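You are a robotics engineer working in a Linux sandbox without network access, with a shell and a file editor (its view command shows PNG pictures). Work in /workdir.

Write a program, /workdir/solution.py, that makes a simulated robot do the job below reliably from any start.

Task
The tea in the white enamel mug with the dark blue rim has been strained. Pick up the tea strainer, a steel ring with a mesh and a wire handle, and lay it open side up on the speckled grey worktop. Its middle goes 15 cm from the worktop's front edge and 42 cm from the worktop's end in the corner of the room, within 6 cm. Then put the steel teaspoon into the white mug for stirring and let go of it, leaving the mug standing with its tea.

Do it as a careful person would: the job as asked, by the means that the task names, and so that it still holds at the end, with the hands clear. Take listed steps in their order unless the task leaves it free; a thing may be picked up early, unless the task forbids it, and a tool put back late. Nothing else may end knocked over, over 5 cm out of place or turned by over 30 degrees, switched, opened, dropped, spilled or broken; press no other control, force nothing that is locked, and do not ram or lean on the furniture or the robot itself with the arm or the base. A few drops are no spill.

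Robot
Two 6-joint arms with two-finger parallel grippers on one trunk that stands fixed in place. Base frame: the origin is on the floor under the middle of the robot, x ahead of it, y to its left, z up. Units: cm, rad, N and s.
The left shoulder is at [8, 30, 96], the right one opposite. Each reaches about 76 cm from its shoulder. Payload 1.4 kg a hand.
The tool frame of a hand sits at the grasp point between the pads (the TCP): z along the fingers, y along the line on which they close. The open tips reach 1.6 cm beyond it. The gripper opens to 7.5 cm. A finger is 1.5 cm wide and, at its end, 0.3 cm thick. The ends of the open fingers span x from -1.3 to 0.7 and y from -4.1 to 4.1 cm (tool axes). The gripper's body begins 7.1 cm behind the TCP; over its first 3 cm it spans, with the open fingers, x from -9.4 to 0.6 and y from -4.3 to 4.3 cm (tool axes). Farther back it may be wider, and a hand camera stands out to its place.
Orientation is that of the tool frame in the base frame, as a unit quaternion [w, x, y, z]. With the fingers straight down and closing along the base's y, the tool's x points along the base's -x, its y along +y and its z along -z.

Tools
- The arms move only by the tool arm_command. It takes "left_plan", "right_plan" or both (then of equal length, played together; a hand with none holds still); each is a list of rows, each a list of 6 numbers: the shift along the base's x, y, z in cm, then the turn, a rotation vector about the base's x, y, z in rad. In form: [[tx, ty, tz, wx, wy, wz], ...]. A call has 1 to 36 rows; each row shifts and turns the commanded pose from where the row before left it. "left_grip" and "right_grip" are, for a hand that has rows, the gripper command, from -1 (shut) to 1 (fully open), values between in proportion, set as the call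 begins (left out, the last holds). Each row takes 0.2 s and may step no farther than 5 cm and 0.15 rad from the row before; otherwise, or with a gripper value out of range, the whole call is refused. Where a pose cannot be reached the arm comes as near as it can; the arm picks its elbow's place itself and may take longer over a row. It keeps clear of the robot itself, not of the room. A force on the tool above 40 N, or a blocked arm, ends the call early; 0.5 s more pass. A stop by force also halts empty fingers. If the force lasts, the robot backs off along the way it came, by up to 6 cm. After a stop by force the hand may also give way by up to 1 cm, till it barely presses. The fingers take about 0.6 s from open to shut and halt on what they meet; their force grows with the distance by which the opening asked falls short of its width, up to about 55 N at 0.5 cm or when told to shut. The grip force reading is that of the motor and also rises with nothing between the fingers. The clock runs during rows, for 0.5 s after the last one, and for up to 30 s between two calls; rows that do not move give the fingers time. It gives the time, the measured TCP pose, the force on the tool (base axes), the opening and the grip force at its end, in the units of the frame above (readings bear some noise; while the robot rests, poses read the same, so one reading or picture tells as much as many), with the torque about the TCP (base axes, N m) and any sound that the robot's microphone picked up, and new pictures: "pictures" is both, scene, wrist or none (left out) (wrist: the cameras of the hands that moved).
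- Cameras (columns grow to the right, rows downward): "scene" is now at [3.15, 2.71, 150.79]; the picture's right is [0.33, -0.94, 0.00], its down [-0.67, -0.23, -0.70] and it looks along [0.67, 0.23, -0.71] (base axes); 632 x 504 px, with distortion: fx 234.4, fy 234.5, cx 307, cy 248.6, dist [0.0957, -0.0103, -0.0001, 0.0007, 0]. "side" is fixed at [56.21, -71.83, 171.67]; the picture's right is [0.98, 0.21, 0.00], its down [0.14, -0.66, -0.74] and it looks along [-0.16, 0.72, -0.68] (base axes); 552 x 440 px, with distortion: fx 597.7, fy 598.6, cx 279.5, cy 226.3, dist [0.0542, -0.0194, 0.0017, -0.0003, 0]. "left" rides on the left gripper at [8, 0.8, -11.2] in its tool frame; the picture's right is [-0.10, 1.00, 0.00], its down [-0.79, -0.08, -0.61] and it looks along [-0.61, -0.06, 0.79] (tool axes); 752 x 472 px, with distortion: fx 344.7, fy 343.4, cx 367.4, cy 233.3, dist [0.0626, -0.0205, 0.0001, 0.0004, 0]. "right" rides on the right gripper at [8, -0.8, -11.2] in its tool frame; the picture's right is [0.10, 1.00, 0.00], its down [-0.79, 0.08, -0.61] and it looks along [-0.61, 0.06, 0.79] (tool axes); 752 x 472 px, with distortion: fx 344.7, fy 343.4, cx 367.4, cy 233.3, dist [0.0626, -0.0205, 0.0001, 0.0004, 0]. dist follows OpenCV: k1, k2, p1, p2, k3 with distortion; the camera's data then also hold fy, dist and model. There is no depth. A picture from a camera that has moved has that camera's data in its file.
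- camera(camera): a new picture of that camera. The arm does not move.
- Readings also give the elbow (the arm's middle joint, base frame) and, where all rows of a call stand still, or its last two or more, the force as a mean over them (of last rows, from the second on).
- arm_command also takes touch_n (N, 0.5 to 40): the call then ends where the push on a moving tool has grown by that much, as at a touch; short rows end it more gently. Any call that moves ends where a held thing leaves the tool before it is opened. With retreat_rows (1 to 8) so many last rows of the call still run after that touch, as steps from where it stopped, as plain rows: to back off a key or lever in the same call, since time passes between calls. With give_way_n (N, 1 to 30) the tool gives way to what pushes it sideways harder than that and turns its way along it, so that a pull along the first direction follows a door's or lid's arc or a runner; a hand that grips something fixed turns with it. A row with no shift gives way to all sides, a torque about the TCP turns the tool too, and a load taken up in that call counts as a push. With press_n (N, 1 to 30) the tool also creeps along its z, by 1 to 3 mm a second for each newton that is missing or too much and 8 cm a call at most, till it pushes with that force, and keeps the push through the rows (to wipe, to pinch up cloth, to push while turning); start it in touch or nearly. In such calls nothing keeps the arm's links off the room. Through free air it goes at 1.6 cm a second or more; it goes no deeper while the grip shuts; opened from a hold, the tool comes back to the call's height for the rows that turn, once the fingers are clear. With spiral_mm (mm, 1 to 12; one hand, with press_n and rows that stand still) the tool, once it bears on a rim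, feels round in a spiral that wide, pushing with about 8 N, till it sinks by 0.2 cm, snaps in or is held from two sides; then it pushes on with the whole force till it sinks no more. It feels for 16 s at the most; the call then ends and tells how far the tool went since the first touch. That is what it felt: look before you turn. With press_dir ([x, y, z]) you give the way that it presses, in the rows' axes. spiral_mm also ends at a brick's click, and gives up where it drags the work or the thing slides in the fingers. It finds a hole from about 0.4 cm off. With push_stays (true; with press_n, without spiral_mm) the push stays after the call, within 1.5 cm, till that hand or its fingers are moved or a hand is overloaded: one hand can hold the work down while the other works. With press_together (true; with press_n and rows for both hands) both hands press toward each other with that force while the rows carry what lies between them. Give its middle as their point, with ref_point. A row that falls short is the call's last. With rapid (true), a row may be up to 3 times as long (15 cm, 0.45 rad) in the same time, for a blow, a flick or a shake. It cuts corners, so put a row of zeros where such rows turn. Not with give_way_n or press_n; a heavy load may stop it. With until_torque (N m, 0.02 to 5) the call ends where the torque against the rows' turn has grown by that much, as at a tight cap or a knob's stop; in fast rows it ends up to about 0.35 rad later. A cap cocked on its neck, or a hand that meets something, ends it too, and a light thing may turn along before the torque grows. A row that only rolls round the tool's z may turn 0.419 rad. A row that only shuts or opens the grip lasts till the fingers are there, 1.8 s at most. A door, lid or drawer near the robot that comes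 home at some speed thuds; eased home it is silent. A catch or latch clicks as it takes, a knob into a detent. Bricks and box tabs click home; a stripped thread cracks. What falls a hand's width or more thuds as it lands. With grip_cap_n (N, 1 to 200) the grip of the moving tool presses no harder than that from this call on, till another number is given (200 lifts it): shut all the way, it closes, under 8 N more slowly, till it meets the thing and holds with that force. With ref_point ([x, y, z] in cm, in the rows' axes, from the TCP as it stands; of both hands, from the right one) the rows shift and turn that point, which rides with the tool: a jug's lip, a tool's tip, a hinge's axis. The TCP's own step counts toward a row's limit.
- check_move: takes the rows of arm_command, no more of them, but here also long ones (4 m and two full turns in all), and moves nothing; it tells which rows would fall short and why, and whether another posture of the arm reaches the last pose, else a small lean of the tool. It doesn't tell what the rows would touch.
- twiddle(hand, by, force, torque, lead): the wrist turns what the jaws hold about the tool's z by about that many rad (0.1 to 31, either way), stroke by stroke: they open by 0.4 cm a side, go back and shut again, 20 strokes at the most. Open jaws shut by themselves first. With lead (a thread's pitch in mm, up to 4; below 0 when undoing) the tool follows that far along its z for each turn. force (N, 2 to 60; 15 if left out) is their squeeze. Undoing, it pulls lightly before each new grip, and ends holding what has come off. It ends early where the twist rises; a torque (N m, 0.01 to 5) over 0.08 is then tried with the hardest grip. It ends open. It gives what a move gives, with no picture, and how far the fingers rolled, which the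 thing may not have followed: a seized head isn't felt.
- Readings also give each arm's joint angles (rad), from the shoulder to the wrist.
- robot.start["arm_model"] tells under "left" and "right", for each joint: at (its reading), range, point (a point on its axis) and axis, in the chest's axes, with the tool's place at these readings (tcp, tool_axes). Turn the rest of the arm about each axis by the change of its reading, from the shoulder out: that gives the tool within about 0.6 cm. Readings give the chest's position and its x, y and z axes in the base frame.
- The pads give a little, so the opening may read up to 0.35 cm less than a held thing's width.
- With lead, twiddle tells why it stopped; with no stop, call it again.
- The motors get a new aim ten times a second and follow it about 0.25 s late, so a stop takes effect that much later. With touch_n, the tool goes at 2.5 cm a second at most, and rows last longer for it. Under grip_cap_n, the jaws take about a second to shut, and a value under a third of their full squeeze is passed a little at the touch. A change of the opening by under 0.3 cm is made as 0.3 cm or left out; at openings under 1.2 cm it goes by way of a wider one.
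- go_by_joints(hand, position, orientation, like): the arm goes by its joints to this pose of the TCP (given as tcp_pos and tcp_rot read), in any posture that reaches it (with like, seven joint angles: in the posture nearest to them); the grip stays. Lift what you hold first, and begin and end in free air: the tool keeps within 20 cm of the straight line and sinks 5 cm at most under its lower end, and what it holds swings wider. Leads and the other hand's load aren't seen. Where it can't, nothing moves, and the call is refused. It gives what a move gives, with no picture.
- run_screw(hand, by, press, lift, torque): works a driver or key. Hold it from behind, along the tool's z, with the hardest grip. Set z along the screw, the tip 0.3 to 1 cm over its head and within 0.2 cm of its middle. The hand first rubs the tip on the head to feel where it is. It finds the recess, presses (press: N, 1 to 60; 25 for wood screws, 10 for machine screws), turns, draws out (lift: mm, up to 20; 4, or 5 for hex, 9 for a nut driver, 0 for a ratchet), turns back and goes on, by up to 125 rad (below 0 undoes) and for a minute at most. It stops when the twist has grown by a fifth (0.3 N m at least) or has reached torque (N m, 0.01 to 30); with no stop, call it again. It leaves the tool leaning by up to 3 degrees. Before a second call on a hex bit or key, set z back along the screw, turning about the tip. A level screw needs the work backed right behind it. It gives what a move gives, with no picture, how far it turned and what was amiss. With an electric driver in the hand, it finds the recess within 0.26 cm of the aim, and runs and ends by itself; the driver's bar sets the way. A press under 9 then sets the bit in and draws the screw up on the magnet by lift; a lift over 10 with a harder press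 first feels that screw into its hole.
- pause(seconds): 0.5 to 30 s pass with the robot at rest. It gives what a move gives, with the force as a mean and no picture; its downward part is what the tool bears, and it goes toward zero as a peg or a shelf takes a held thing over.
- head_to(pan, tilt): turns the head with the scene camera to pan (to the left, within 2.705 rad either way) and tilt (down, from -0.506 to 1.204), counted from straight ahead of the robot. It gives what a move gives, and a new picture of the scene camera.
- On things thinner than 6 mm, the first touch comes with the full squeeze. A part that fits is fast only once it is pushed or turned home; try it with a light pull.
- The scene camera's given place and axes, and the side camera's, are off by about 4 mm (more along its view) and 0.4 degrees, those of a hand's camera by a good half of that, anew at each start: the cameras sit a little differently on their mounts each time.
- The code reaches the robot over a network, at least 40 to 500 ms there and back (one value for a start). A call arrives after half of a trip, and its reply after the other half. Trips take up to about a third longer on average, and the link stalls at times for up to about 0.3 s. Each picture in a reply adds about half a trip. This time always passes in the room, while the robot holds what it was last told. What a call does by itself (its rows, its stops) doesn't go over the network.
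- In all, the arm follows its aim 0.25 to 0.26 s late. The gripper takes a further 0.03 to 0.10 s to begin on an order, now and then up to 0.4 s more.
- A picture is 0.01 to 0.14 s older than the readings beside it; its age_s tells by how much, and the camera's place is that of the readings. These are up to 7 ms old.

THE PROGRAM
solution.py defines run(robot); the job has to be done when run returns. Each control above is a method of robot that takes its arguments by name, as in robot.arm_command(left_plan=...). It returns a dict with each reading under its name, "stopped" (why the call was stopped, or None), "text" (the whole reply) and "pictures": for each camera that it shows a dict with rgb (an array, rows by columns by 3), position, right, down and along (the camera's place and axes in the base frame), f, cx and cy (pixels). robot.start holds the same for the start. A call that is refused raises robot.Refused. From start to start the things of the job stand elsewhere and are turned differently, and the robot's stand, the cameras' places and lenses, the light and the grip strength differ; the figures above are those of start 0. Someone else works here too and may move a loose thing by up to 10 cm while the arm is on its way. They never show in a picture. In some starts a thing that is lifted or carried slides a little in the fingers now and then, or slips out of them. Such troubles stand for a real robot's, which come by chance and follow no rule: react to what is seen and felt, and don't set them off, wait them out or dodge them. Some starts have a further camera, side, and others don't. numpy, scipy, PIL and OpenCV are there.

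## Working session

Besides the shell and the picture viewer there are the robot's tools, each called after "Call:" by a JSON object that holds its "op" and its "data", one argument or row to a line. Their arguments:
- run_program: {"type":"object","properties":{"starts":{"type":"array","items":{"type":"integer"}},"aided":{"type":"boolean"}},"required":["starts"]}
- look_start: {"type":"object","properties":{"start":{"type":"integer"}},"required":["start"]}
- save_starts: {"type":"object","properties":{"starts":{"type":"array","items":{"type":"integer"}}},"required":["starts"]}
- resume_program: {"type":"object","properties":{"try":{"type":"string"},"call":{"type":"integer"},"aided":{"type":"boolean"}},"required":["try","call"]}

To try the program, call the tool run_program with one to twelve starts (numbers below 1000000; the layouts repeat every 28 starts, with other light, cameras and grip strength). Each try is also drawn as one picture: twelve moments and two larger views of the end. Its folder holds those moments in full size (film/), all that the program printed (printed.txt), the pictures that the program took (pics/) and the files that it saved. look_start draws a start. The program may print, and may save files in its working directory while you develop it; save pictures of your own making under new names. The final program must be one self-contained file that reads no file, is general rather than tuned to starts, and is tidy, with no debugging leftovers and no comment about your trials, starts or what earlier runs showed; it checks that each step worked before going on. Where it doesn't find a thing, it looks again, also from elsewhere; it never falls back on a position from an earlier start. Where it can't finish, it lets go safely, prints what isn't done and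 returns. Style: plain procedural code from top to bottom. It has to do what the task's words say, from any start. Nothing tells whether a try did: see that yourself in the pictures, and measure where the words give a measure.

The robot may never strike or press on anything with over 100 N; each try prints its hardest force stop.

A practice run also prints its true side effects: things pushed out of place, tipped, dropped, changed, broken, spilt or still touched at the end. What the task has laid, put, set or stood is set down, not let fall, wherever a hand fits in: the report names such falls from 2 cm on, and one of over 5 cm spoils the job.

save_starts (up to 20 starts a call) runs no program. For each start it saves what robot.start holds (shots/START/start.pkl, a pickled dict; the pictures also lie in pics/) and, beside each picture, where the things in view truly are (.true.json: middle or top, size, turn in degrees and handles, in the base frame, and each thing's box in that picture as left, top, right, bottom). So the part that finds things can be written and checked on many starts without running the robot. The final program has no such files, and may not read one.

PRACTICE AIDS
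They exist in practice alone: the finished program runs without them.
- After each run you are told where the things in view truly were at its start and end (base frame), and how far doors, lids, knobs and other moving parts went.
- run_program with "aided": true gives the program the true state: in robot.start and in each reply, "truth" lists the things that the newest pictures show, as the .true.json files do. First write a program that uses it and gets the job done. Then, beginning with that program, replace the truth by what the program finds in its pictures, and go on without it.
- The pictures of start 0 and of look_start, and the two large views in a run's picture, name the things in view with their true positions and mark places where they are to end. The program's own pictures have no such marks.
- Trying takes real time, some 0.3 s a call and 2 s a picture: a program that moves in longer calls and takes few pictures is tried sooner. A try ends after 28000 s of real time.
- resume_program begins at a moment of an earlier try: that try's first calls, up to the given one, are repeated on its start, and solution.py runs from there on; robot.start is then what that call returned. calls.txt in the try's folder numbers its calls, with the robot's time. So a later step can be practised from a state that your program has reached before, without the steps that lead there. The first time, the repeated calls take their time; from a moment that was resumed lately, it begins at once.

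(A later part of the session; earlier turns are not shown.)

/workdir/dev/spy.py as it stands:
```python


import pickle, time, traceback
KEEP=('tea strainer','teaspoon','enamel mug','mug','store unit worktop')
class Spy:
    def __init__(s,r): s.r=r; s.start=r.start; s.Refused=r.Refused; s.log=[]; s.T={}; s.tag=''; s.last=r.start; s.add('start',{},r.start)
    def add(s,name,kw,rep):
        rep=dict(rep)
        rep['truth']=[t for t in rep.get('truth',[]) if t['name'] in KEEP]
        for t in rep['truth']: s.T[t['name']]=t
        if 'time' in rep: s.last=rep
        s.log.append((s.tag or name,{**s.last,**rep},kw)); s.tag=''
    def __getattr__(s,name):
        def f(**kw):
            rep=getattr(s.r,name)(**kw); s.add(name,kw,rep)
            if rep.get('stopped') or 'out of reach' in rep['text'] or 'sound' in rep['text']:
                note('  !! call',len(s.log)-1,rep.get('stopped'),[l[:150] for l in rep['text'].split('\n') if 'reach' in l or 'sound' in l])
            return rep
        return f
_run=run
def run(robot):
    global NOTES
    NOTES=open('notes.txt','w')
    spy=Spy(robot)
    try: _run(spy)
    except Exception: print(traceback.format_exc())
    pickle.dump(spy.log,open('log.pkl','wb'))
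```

View /workdir/v/a.png

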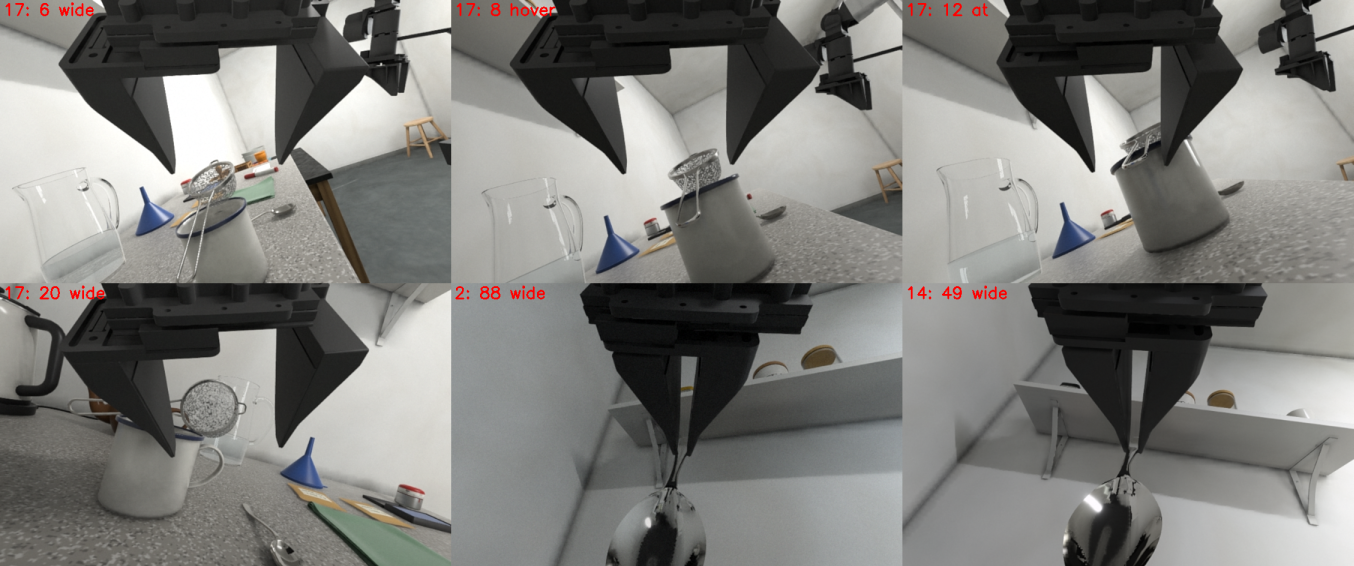

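```bash
cd /workdir && for s in 0 3 4 5 13 16 23 26; do echo "== $s"; sed -n '/laid off/,$p' runs/010_start$s/notes.txt | grep -E "spoon plan|open|mug offset|SETBACK" | sed -E 's/Fz [-0-9.]+ //; s/stopped.*held thing/held/' | cut -c1-86; done
```

```text
== 0
spoon plan [right -3.3 0 35 0 0 0 1.26]
SETBACK 45 the spoon isn't where it was expected
spoon plan [right -3.3 0 30 12 0 3.02 4.27]
  68 shut open 0.66 true [59 -6.5 91.7] 0 18 off [0.4 0.3 -0.4]
  69 lifted open 0.66 true [58.8 -6.7 95.3] -1 19 off [0.5 0.1 -0.5]
  mug offset [0.5 -0.67 0.6] dip cost 1.25
  72 looked open 0.66 true [35.7 -4.7 106.1] 116 71 off [0.8 0.2 -0.3]
  77 over open 0.66 true [45.1 -2.4 106.7] 118 71 off [1 0.1 -0.1]
  78 in open 0.66 true [44.9 -1.7 98.1] 117 71 off [0.8 0.3 -0.3]
  80 free open 2.57 true [45.6 -2.6 97.3] 121 59 off [3 0.9 -5]
== 3
spoon plan [right -3.3 0 30 0 0 0 1.27]
SETBACK 41 the spoon isn't where it was expected
spoon plan [right -3.3 0 45 0 0 0.27 1.68]
  62 shut open 0.52 true [49.3 -16 91.7] 21 13 off [-2.8 -0.7 -1.1]
  63 lifted open 0.68 true [48.4 -16.3 93.1] 19 21 off [-3.1 -0.5 -2.1]
SETBACK 64 the right arm held left the tool; the commanded pose is now the measured on
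spoon plan [right -3.3 0 30 0 0 1.02 2.28]
  87 shut open 0.12 true [49 -17.1 92.1] 29 91 off [-0.7 -0.3 -0.7]
  88 lifted open 0.32 true [48.5 -17.2 93.7] 29 90 off [-0.8 -0.1 -1.6]
  mug offset [0.02 0.72 0.73] dip cost 1.27
  90 looked open 0.12 true [39.8 -6 107.2] -20 115 off [0.1 -0.1 -0.4]
  95 over open 0.12 true [42.6 4.7 107.8] 7 114 off [0.4 -0 -0.1]
  96 in open 0.12 true [43.4 4.4 98.3] 8 114 off [0.3 -0.1 -0.3]
  98 free open 2.64 true [42.1 3 97.3] 23 126 off [3.4 -2.1 -3.2]
== 4
spoon plan [right -3.3 0 40 0 0 0.03 1.67]
  48 shut open 0.62 true [55.6 -7.8 91.8] 50 1 off [-1.3 -0.8 -1.9]
  49 lifted open 0.62 true [55.2 -8 93.8] 50 1 off [-1.3 -0.7 -2.2]
  mug offset [1.79 1.44 1.6] dip cost 1.6
  51 looked open 0.62 true [44 -1.7 106.1] -48 53 off [1.4 -1.1 0]
  54 over open 0.62 true [48.2 8 106.8] -6 81 off [1.8 -1.3 0.7]
  55 in open 0.62 true [49.9 8.8 97.9] -3 83 off [1.7 -0.7 0.8]
  57 free open 2.64 true [48.2 9.4 96.7] -19 54 off [4.8 -2.3 -3.6]
== 5
spoon plan [right -3.3 180 40 0 0 0.11 to 47.5 -12 -180 0 3.25 6.46]
  48 shut open 0.06 true [56.4 -12.1 92] -153 95 off [1.6 -0.1 0.4]
SETBACK 48 the fingers haven't got the spoon by its handle
spoon plan [right -2.2 180 35 0 0 0.47 to 47.5 -12 -180 0 3.33 6.88]
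  69 shut open 0.69 true [56.8 -12.2 91.7] -149 8 off [1.5 -0.2 0.6]
  70 lifted open 0.69 true [56.4 -12.3 93.9] -149 8 off [1.5 -0.3 0.4]
  78 put open 0.69 true [46.2 -11.8 91.8] -178 6 off [1.7 -0.1 0.6]
spoon plan [right -3.3 180 20 0 0 0.17 1.77]
  99 shut open 0.72 true [46.3 -11.5 91.7] -178 2 off [1 -0.2 0.4]
  100 lifted open 0.73 true [46.1 -11.6 94.8] -178 2 off [1 -0.1 0.3]
SETBACK 102 the mug isn't where it was expected
spoon plan [right -3.3 180 20 0 0 0.15 1.75]
  125 shut open 0.74 true [46.6 -11.4 91.7] -179 0 off [1.2 -0.2 0.5]
  126 lifted open 0.74 true [46.4 -11.5 94.8] -179 0 off [1.2 -0.2 0.4]
  mug offset [1.8 -0.53 -0.51] dip cost 1.05
  128 looked open 0.74 true [32.5 2.4 107.2] 166 40 off [1.4 -0.3 1.1]
  133 over open 0.74 true [53 1.2 106.5] 167 54 off [1 0.1 1.2]
  134 in open 0.74 true [51.8 1.4 97.9] 166 55 off [1 0.1 1.2]
  136 free open 2.64 true [51.8 1.4 97] 166 55 off [0.3 0.4 -3]
== 13
spoon plan [right -3.3 180 20 0 0 3.05 4.64]
  47 shut open 0.7 true [49.6 -19.8 91.7] -177 3 off [0.4 0.2 -0.2]
  48 lifted open 0.7 true [49.4 -19.8 94.9] -177 3 off [0.4 0 -0.2]
SETBACK 48 the right arm can't reach that far
spoon plan [right -3.3 180 20 0 0 3.27 4.86]
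  71 shut open 0.7 true [49.8 -19.9 91.7] -178 3 off [0.4 0.1 -0.2]
  72 lifted open 0.7 true [49.5 -19.9 95.2] -178 3 off [0.4 -0 -0.2]
  mug offset [-1.07 0.71 0.42] dip cost 1.05
  74 looked open 0.7 true [29.7 -5.7 106.3] 163 43 off [0.4 0.3 -0.7]
  79 over open 0.7 true [47.5 -2.1 106.1] 165 58 off [0.6 0.1 -0.8]
  80 in open 0.7 true [46.3 -2.1 97.8] 164 58 off [0.5 0.2 -0.9]
  82 free open 2.6 true [46.7 -2.3 96.9] 164 53 off [-0.4 0.4 -5.4]
== 16
spoon plan [right -3.3 0 45 0 0 0.28 1.73]
  49 shut open 0.71 true [40.7 -15.8 91.8] 34 1 off [0.6 -0.2 -0.7]
  50 lifted open 0.71 true [40.1 -16.1 94.4] 34 1 off [0.5 -0.3 -0.8]
  mug offset [-0.08 0.27 1.11] dip cost 1.36
  52 looked open 0.71 true [46.4 -2.9 106] -22 74 off [1.3 -0.4 -0]
  56 over open 0.71 true [46.3 4.9 106.9] 10 88 off [1.5 -0.3 0.1]
  57 in open 0.71 true [47 5.3 97.9] 10 88 off [1.4 -0.4 -0.1]
  59 free open 2.6 true [46.9 5.8 96.8] -1 52 off [5.3 -0.6 -3.3]
== 23
spoon plan [right -3.3 0 40 0 0 0.7 2.76]
SETBACK 35 the spoon isn't where it was expected
spoon plan [right -3.3 0 45 0 8 2.98 5.04]
  56 shut open 0.64 true [64.9 -6.2 91.7] 3 0 off [0 0.1 0.1]
  57 lifted open 0.03 true [64.2 -6.7 93.2] -8 87 off [-0.1 -0.3 -0.4]
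SETBACK 57 the spoon has slipped
spoon plan [right -3.3 0 45 0 0 1.53 3.6]
  82 shut open 0.7 true [63.4 -9.2 91.8] -13 16 off [0.4 0.4 0.1]
  83 lifted open 0.7 true [63 -9.4 94.2] -13 16 off [0.5 0.2 -0.1]
  mug offset [-0.59 -2.05 0.67] dip cost 1.97
  86 looked open 0.7 true [48.2 8.5 105.6] 70 79 off [1 0.1 0.3]
  91 over open 0.7 true [54.5 2.5 106.9] 41 92 off [0.7 0.2 0.2]
  92 in open 0.7 true [55.4 3.7 98.8] 42 92 off [0.7 0.1 0.3]
  94 free open 2.58 true [55.6 3.1 97.3] 47 60 off [3.9 0.9 -2.7]
== 26
spoon plan [right -1 180 50 48 0 5.93 to 48.6 -16 -180 0 3.48 12.46]
  50 shut open 0.18 true [64.1 -8.7 92.1] 177 90 off [0.8 -0.1 -0.6]
  51 lifted open 0.16 true [63.5 -8.9 93.4] 177 89 off [0.8 0 -1.3]
  59 put open 0.16 true [50.4 -15.6 92.9] 167 92 off [0.7 0.1 -1.3]
spoon plan [right -3.3 180 25 0 0 0.38 2.84]
  79 shut open 0.7 true [49 -15.8 91.7] 152 14 off [1.2 -0 -0.3]
  80 lifted open 0.7 true [48.7 -15.9 94.6] 151 13 off [1.2 0 -0.4]
SETBACK 81 the right arm held left the tool; the commanded pose is now the measured on
spoon plan [right -3.3 180 20 0 -8 2.3 3.89]
  102 shut open 0.13 true [50.8 -15.3 92.1] 157 85 off [0.1 0.3 -0]
  103 lifted open 0.13 true [50.7 -15.4 95.3] 157 84 off [0.2 0.5 0]
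SETBACK 104 the right arm held left the tool; the commanded pose is now the measured o
spoon plan [right 1 0 15 -12 16 6.23 to 50.6 -14 -15 15 1.73 11.14]
  125 shut open 0.78 true [52.4 -10.3 92] -10 57 off [-0.7 -1.9 0.2]
  126 lifted open 0.78 true [52.1 -10.5 95.4] -10 58 off [-0.6 -1.9 0]
  132 put open 0.78 true [49.3 -15.2 92] 10 60 off [-1.1 -1.6 0.1]
spoon plan [right -3.3 0 35 0 0 0 1.33]
  155 shut open 0.55 true [49.6 -15 91.7] 8 13 off [-1.7 -0.5 -0.7]
SETBACK 156 the right arm held left the tool; the commanded pose is now the measured o
spoon plan [right -3.3 0 50 0 0 0 1.46]
  178 shut open 0.62 true [48.6 -15.7 91.7] 8 17 off [-0.3 -0.3 -1]
  179 lifted open 0.62 true [48 -15.9 94.1] 8 17 off [-0.3 -0.4 -1.1]
  mug offset [-1.4 0.67 0.49] dip cost 1.3
  182 looked open 0.62 true [41.6 -4.7 106.9] 26 93 off [0 0.8 -0.8]
  185 over open 0.62 true [47.1 -1.1 108] -7 106 off [0.2 0.5 -0.6]
  186 in open 0.6 true [47.9 -0.7 99.2] -6 106 off [0.2 0.4 -0.6]
  188 free open 2.6 true [47.1 -0.7 97.7] -5 114 off [4.7 0.9 -1.6]
```

```bash
cd /workdir && cat build.sh && cat src/10_head.py
```

```text
#!/bin/bash
cd /workdir
if [ "$1" = final ]; then cat src/*.py | grep -v '#DEV$' > solution.py; else cat src/*.py dev/aid.py dev/spy.py > solution.py; fi
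python3 -c "import ast;ast.parse(open('solution.py').read())" && wc -l solution.py
"""Lay the tea strainer on the worktop, then stand the teaspoon in the enamel mug.

Lengths are in cm and in the base frame. A pose is a 4 x 4 matrix; most functions take whole stacks of them.
"""
import cv2
import numpy as np
from scipy import ndimage
from scipy.spatial.transform import Rotation

HANDS = ("left", "right")
UP = np.array([0.0, 0.0, 1.0])

# The job.
FROM_FRONT, FROM_END, TOLERANCE = 15.0, 42.0, 6.0

# Sizes of the furniture and the things.
WORKTOP, SLAB = 91.0, 5.4
FREE_DEPTH = 36.0  # the arms stay out of the strip along the back wall, where the tall things and the glassware stand

# Mug frame: origin on the worktop under the axis, handle along +x. Balls are x, y, z, radius.
MUG_RADIUS, MUG_HEIGHT = 4.3, 8.0
MUG_BALLS = np.array([[0, 0, 0, 4.0], [5.2, 0, 0, 1.0], [6.6, 0, 0, 1.0]])
BLUE_MUG_SIZE = (0.95, 0.95, 1.19)

# Strainer frame: origin in the ring's centre, handle along -x, open side +z.
RING_RADIUS, BOWL_DEPTH, HANDLE_END, STRAINER_MIDDLE = 3.25, 3.0, -13.8, -4.7
SLOPE_ON_MUG, SLOPE_ON_WORKTOP = 21.0, 13.0
STRAINER_BALLS = np.array([[0, 0, 0, 3.3], [4, 0, 0, 0.7]] + [[x, 0, 0, 0.8] for x in (-5, -7, -9, -11, -13)])
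STRAINER_WIRE = np.array([[-3.2, 0.93, 0], [-5.1, 0.6, 0], [-13.0, 0.83, 0], [-13.5, 0.57, 0], [-13.6, 0, 0]])
STRAINER_BOWL = [(3.5, 0.15), (3.5, -0.25), (3.2, -0.35), (3.0, -1.3), (2.5, -2.2), (1.6, -2.85), (0.1, -3.05)]

# Spoon frame: origin on the worktop under the middle of the lying spoon, bowl along +x.
SPOON_TIP = np.array([7.0, 0.0, 0.7])
SPOON_BALLS = np.array([[5.5, 0, 1.2, 1.5], [3.8, 0, 1.2, 1.3]] + [[x, 0, 0.6, 0.6] for x in (-6.5, -4.5, -2.5, -0.5, 1.5)])
SPOON_SHAPE = np.array([  # x, and there the half width, the height and the bowl's depth
    [-7.0, -6.8, -6.3, -5.5, -4.0, -2.0, 0.00, 1.50, 2.40, 2.80, 3.30, 4.00, 4.80, 5.60, 6.30, 6.80, 7.00],
    [0.17, 0.39, 0.43, 0.42, 0.39, 0.31, 0.22, 0.18, 0.22, 0.54, 1.00, 1.31, 1.36, 1.13, 0.78, 0.46, 0.12],
    [0.23, 0.17, 0.14, 0.12, 0.25, 0.65, 1.08, 1.28, 1.30, 1.27, 1.22, 1.18, 1.12, 1.04, 0.97, 0.92, 0.90],
    [0.00, 0.00, 0.00, 0.00, 0.00, 0.00, 0.00, 0.00, 0.00, 0.23, 0.45, 0.78, 0.98, 0.90, 0.60, 0.25, 0.00]])

# The hand in its tool frame: one finger as x, z, radius and the rest, with the camera on its stalk, as balls.
FINGER = np.array([[0.35, 1.3, 0.3], [-0.5, 0.5, 0.3], [0.3, 0.2, 0.4], [-1.3, -0.4, 0.4], [0.1, -1.4, 0.6],
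                   [-2.2, -1.6, 0.6], [-0.3, -3.3, 1.0], [-3.6, -3.4, 0.9], [-0.6, -5.8, 1.35], [-3.4, -5.8, 1.35],
                   [-6.0, -5.8, 1.1]])
HAND_BALLS = np.array([[x, y, z, 1.6] for x in (-1.0, -4.4, -7.9) for y in (-2.8, 0.0, 2.8) for z in (-7.3, -9.0)]
                      + [[-4.4, 0, z, 3.0] for z in (-11, -14, -17)]
                      + [[x, 0, -13.3, 1.0] for x in (1.0, 4.0, 6.5)] + [[9.3, y, -13.0, 1.8] for y in (-0.8, 0.8)])
FINGER_CORNERS = np.array([[0.7, -0.05, 1.7], [0.7, 0.4, 1.7], [0.7, 2.3, -5.6], [0.7, 2.3, -7.5], [0.7, -0.05, -7.0],
                           [-7.0, -0.1, -7.0], [-7.0, -0.1, -5.5]])
FINGERTIP = np.array([0.35, 0.0, 1.3])
FINGERTIP_RADIUS = 0.3
FULL_OPENING = 7.5

# The grid on which obstacles are mapped, and the number of directions in which edges are looked for.
MAP_CORNER, MAP_STEP, MAP_SHAPE = np.array([20.0, -60.0]), 0.25, (360, 560)
DIRECTIONS = 16


class Setback(Exception):
    """A step didn't work out."""


def check(condition, trouble):
    if not condition:
        raise Setback(trouble)


# ---------------------------------------------------------------- poses

def combinations(*axes):
    """Every combination of the given values, as one flat array for each axis."""
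    return [a.ravel().astype(float) for a in np.meshgrid(*axes, indexing="ij")]


def shift(x, y, z):
    x, y, z = np.broadcast_arrays(x, y, z)
    pose = np.zeros(x.shape + (4, 4)) + np.eye(4)
    pose[..., :3, 3] = np.stack([x, y, z], -1)
    return pose


def turn(axis, degrees):
    angle = np.radians(degrees)
    i, j = {"x": (1, 2), "y": (2, 0), "z": (0, 1)}[axis]
    pose = np.zeros(np.shape(angle) + (4, 4)) + np.eye(4)
    pose[..., i, i] = pose[..., j, j] = np.cos(angle)
    pose[..., j, i], pose[..., i, j] = np.sin(angle), -np.sin(angle)
    return pose


def at(pose, points):
    """Where points given in the frame of each pose lie."""
    points = np.asarray(points, float)
    if points.ndim == 1:
        return pose[..., :3, :3] @ points + pose[..., :3, 3]
    return points @ np.swapaxes(pose[..., :3, :3], -1, -2) + pose[..., None, :3, 3]


def heading(pose):
    return np.degrees(np.arctan2(pose[..., 1, 0], pose[..., 0, 0]))


def pointing_down(tilt):
    """The tool with its fingers down, leaning toward +x by tilt, its camera on the -x side."""
    return turn("y", 180.0 - tilt)


def between(start, end, count):
    """Poses on the straight way from start to end, both included."""
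    part = np.linspace(0, 1, count)[:, None]
    swing = Rotation.from_matrix(end[:3, :3] @ start[:3, :3].T).as_rotvec()
    poses = shift(*(start[:3, 3] + part * (end[:3, 3] - start[:3, 3])).T)
    poses[:, :3, :3] = Rotation.from_rotvec(part * swing).as_matrix() @ start[:3, :3]
    return poses


# ---------------------------------------------------------------- the arm's geometry

def read_arm(model, chest):
    """Link lengths and joint ranges, in the angles that joints_for uses."""
    used = [0, 1, 3, 4, 5, 6]
    points, axes = np.array(model["point"], float)[used], np.array(model["axis"], float)[used]
    tool = shift(*(model["tcp"] + chest))
    tool[:3, :3] = np.array(model["tool_axes"]).T
    outward = np.cross(axes[1], UP)
    wrist = points[5] + axes[5] * ((points[4] - points[5]) @ axes[5])
    chain = [complex((p - points[0]) @ outward, p[2]) for p in (*points[1:4], wrist)]
    arm = {"base": points[0] * [1, 1, 0] + chest, "shoulder": chain[0], "links": np.abs(np.diff(chain)),
           "wrist": tool[:3, :3].T @ (wrist - model["tcp"])}
    sense = np.sign([axes[0][2], -1, -1, -1, axes[4] @ np.cross(tool[:3, 2], axes[1]), axes[5] @ tool[:3, 2]])
    play = (np.array(model["range"]) - np.array(model["at"])[:, None])[used]
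    ends = joints_for(arm, tool)[0][:, None] + sense[:, None] * play
    arm["low"], arm["high"] = ends.min(1), ends.max(1)
    return arm


def in_arm_plane(yaw, point):
    """A point of the arm's upright plane, given as outward + 1j * up, as a vector in space."""
    return np.stack([point.real * np.cos(yaw), point.real * np.sin(yaw), point.imag], -1)


def joints_for(arm, tool):
    """The joint angles for tool poses, and the length that the arm has to spare there."""
    upper, fore, link = arm["links"]
    wrist = at(tool, arm["wrist"]) - arm["base"]
    yaw = np.arctan2(wrist[..., 1], wrist[..., 0])
    local = (turn("z", -np.degrees(yaw)) @ tool)[..., :3, :3]
    pitch = np.arctan2(local[..., 2, 2], local[..., 0, 2])
    swing = np.arcsin(np.clip(local[..., 1, 2], -1, 1))
    hinge = local[..., 2, :] * np.cos(pitch)[..., None] - local[..., 0, :] * np.sin(pitch)[..., None]
    roll = np.arctan2(hinge[..., 1], -hinge[..., 0])
    span = np.hypot(wrist[..., 0], wrist[..., 1]) + 1j * wrist[..., 2] - link * np.exp(1j * pitch) - arm["shoulder"]
    bend = np.arccos(np.clip((np.abs(span) ** 2 - upper ** 2 - fore ** 2) / (2 * upper * fore), -1, 1))
    lift = np.angle(span) + np.arctan2(fore * np.sin(bend), upper + fore * np.cos(bend))
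    return np.stack([yaw, lift, -bend, pitch - lift + bend, swing, roll], -1), upper + fore - np.abs(span)


def arm_chain(arm, joints):
    """Elbow, end of the forearm and direction of the wrist link in the arm's plane."""
    ways = np.exp(1j * np.cumsum(joints[..., 1:4], -1))
    elbow = arm["shoulder"] + arm["links"][0] * ways[..., 0]
    return elbow, elbow + arm["links"][1] * ways[..., 1], ways[..., 2]


def tool_for(arm, joints):
    _, forearm, way = arm_chain(arm, joints)
    wrist = arm["base"] + in_arm_plane(joints[..., 0], forearm + arm["links"][2] * way)
    angles = np.degrees(joints)
    return (shift(*np.moveaxis(wrist, -1, 0)) @ turn("z", angles[..., 0]) @ turn("y", -np.angle(way, deg=True))
            @ turn("z", angles[..., 4]) @ turn("y", 90.0) @ turn("z", angles[..., 5]) @ shift(*-arm["wrist"]))


def joint_room(arm, joints):
    return np.minimum(joints - arm["low"], arm["high"] - joints).min(-1)


def arm_balls(arm, tools, opening, load=None):
    """Balls that cover the load, the fingers, the hand and the arm, in that order: centres and radii."""
    parts = [] if load is None else [(tools, load)]
    parts += [(tools @ shift(0, side * opening / 2, 0), np.c_[FINGER[:, 0], side * FINGER[:, 2], FINGER[:, 1:]])
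              for side in (-1, 1)]
    parts.append((tools, HAND_BALLS))
    joints = joints_for(arm, tools)[0]
    elbow, forearm, way = arm_chain(arm, joints)
    flat = np.stack([forearm + way * (arm["links"][2] - 1.5 + 6j), forearm + way * (2 + 3j)]
                    + [forearm + (elbow - forearm) * part for part in np.linspace(0, 1, 7)], -1)
    centres = [at(pose, balls[:, :3]) for pose, balls in parts] + [arm["base"] + in_arm_plane(joints[..., :1], flat)]
    radii = [balls[:, 3] for _, balls in parts] + [np.full(flat.shape[-1], 4.0)]
    return np.concatenate(centres, -2), np.concatenate(radii)


def held_balls(hold, balls):
    """A held thing's balls in the tool frame; hold is the tool's pose in the thing's frame."""
    return np.c_[at(np.linalg.inv(hold), balls[:, :3]), balls[:, 3]]


# ---------------------------------------------------------------- room to move

def outside_corner(a, b):
    """Signed distance from the region where both a and b are negative."""
    return np.hypot(np.maximum(a, 0), np.maximum(b, 0)) + np.minimum(np.maximum(a, b), 0)


def gap_to_things(job, centres):
    """Distance of points from the enamel mug's wall and from all else that stands on the worktop."""
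    height = centres[..., 2] - WORKTOP
    from_axis = np.linalg.norm(centres[..., :2] - job["mug"][:2, 3], axis=-1)
    gap = outside_corner(np.abs(from_axis - MUG_RADIUS + 0.15) - 0.15, height - MUG_HEIGHT)
    cells = np.moveaxis((centres[..., :2] - MAP_CORNER) / MAP_STEP, -1, 0)
    for top, distance in job["clutter"] + job["loose"]:
        gap = np.minimum(gap, outside_corner(ndimage.map_coordinates(distance, cells, order=1, mode="nearest"),
                                             height - top))
    return gap


def clearance(job, hand, tools, opening, load=None, touching=False):
    """The least gap round the arm at each tool pose. With touching, fingers and load may meet the worktop."""
    centres, radii = arm_balls(job[hand], tools, opening, load)
    to_worktop = outside_corner(job["front"] - centres[..., 0], centres[..., 2] - WORKTOP) - radii
    if touching:
        to_worktop = to_worktop[..., 2 * len(FINGER) + (0 if load is None else len(load)):]
    return np.minimum(to_worktop.min(-1), (gap_to_things(job, centres) - radii).min(-1))


def awkwardness(job, hand, tools, opening, cost):
    """Adds to cost how tight each tool pose is for the joints and in the room; infinite if it won't do."""
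    joints, spare = joints_for(job[hand], tools)
    room = joint_room(job[hand], joints)
    cost = cost + 2.5 * np.maximum(0, 1 - room / 0.22) ** 2 + 3 * np.maximum(0, 1 - spare / 4) ** 2
    cost[(room < 0.05) | (spare < 1.1)] = np.inf
    for failed in job[hand]["failed"]:
        cost += 2 * np.maximum(0, 1 - np.linalg.norm(joints - failed, axis=-1) / 0.5)
    possible = np.flatnonzero(np.isfinite(cost))
    for first in range(0, len(possible), 4000):
        batch = possible[first:first + 4000]
        gap = clearance(job, hand, tools[batch], np.broadcast_to(opening, cost.shape)[batch], touching=True)
        cost[batch] += np.where(gap < 0.4, np.inf, 3 * np.maximum(0, 1 - gap / 3) ** 2)
    return cost


# ---------------------------------------------------------------- moving

def tool_pose(job, hand):
    w, x, y, z = job["reply"][hand + "_tcp_rot"]
    pose = shift(*job["reply"][hand + "_tcp_pos"])
    pose[:3, :3] = Rotation.from_quat([x, y, z, w]).as_matrix()
    return pose


def opening_of(job, hand):
    return job["reply"][hand + "_opening"]


def follow(job, hand, path, pace):
    """Plays a closely sampled path at about pace cm a row."""
    turns = Rotation.from_matrix(path[1:, :3, :3] @ np.swapaxes(path[:-1, :3, :3], 1, 2)).magnitude()
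    way = np.r_[0, np.cumsum(np.maximum(np.linalg.norm(np.diff(path[:, :3, 3], axis=0), axis=1), 28 * turns))]
    stations = np.searchsorted(way, np.linspace(0, way[-1], int(way[-1] / pace) + 2)[1:-1])
    path = path[np.r_[0, stations, -1].astype(int)]
    spare = joints_for(job[hand], path)[1]
    check(spare.min() > min(0.3, spare[0] - 0.05), f"the {hand} arm can't reach that far")
    for first in range(0, len(path) - 1, 36):
        part = path[first:first + 37]
        turns = Rotation.from_matrix(part[1:, :3, :3] @ np.swapaxes(part[:-1, :3, :3], 1, 2)).as_rotvec()
        rows = np.c_[np.diff(part[:, :3, 3], axis=0), turns].tolist()
        reply = job["reply"] = job["robot"].arm_command(**{hand + "_plan": rows})
        arrived = not reply["stopped"] and "out of reach" not in reply["text"]
        job[hand]["aim"] = part[-1] if arrived else tool_pose(job, hand)
        check(arrived, f"the {hand} arm stopped: {reply['stopped'] or 'out of reach'}")


def go_straight(job, hand, goal, pace=1.5):
    follow(job, hand, between(job[hand]["aim"], goal, 200), pace)


def detour(arm, goal, rise, ahead, lead, lag, count):
    """Tool poses on a way to goal joint by joint, with the shoulder raised and the tool further ahead in between."""
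    start, end = np.clip(joints_for(arm, np.array([arm["aim"], goal]))[0], arm["low"] + 0.01, arm["high"] - 0.01)
    part = np.linspace(0, 1, count)
    bulge = np.sin(np.pi / 2 * np.interp(part, [0, 0.3, 0.7, 1], [0, 1, 1, 0]))
    joints = start + np.interp(part, [lead, 1 - lag], [0, 1])[:, None] * (end - start)
    joints[:, 1] += rise * bulge
    return shift(ahead * bulge, 0, 0) @ tool_for(arm, joints)


def travel(job, hand, goal, load=None):
    """Goes to goal by a way that keeps clear of the things, and a load low and over the worktop."""
    arm = job[hand]
    best_cost, best = np.inf, None
    for rise, ahead, lead, lag in zip(*combinations([0, 0.08, 0.16, 0.26, 0.4, 0.6], [0, 4, 8], [0, 0.25], [0, 0.25])):
        path = detour(arm, goal, rise, ahead, lead, lag, 41)
        joints, spare = joints_for(arm, path)
        gap = clearance(job, hand, path, opening_of(job, hand), load)
        wanted = np.minimum(*(gap[i] + 0.3 * np.linalg.norm(path[:, :3, 3] - path[i, :3, 3], axis=1) for i in (0, -1)))
        cost = np.max(np.minimum(wanted, 4.0) - gap) + 2 * rise + 0.05 * ahead + 0.2 * (lead + lag)
        if load is not None:
            x, _, z = at(path, load[:, :3].mean(0)).T
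            cost += 0.5 * np.mean(np.maximum(0, job["front"] + 4 + 0.3 * (z - WORKTOP) - x))
        possible = min(joint_room(arm, joints).min(), spare.min()) > -1e-6 and gap.min() > min(0.8, gap[0], gap[-1]) - 0.3
        if possible and cost < best_cost:
            best_cost, best = cost, (rise, ahead, lead, lag)
    check(best, f"the {hand} arm has no clear way")
    follow(job, hand, detour(arm, goal, *best, 401), 3.0 if load is None else 2.0)


def set_opening(job, hand, opening):
    job["reply"] = job["robot"].arm_command(**{hand + "_plan": [[0.0] * 6] * 3,
                                               hand + "_grip": 2 * opening / FULL_OPENING - 1})


def settle(job, hand, goal):
    """Goes straight to goal and takes out what the soft joints leave between the tool and it."""
    go_straight(job, hand, goal, 1.0)
    for _ in range(2):
        miss = goal[:3, 3] - tool_pose(job, hand)[:3, 3]
        if np.linalg.norm(miss) > 0.3:
            go_straight(job, hand, shift(*np.clip(0.8 * miss, -1, 1)) @ job[hand]["aim"])


def touch_down(job, hand, depth):
    """Lowers the hand in small steps until it no longer follows them, by depth at the most."""
    heights = [tool_pose(job, hand)[2, 3]]
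    F = [job["reply"][hand + "_force"][2]] #DEV
    for _ in range(round(depth / 0.4)):
        go_straight(job, hand, shift(0, 0, -0.4) @ job[hand]["aim"])
        heights.append(tool_pose(job, hand)[2, 3])
        F.append(job["reply"][hand + "_force"][2]) #DEV
        if len(heights) > 3 and heights[-4] - heights[-1] < 0.35 and job["reply"][hand + "_force"][2] > 5:
            break
    note('  touch', -np.diff(heights), F, 'lag', heights[-1] - job[hand]["aim"][2, 3]) #DEV


def park(job, hand):
    """Draws the open hand back and aside, clear of the worktop and out of the head's view."""
    outward = 40.0 * np.sign(job[hand]["base"][1])
    goal = shift(*job[hand]["base"]) @ turn("z", outward) @ shift(19, 0, 8) @ pointing_down(25.0)
    if "mug" not in job:
        go_straight(job, hand, goal, 3.0)
    elif np.linalg.norm(goal[:3, 3] - job[hand]["aim"][:3, 3]) > 2:
        travel(job, hand, goal)
    if opening_of(job, hand) < FULL_OPENING - 0.5:
        set_opening(job, hand, FULL_OPENING)
```

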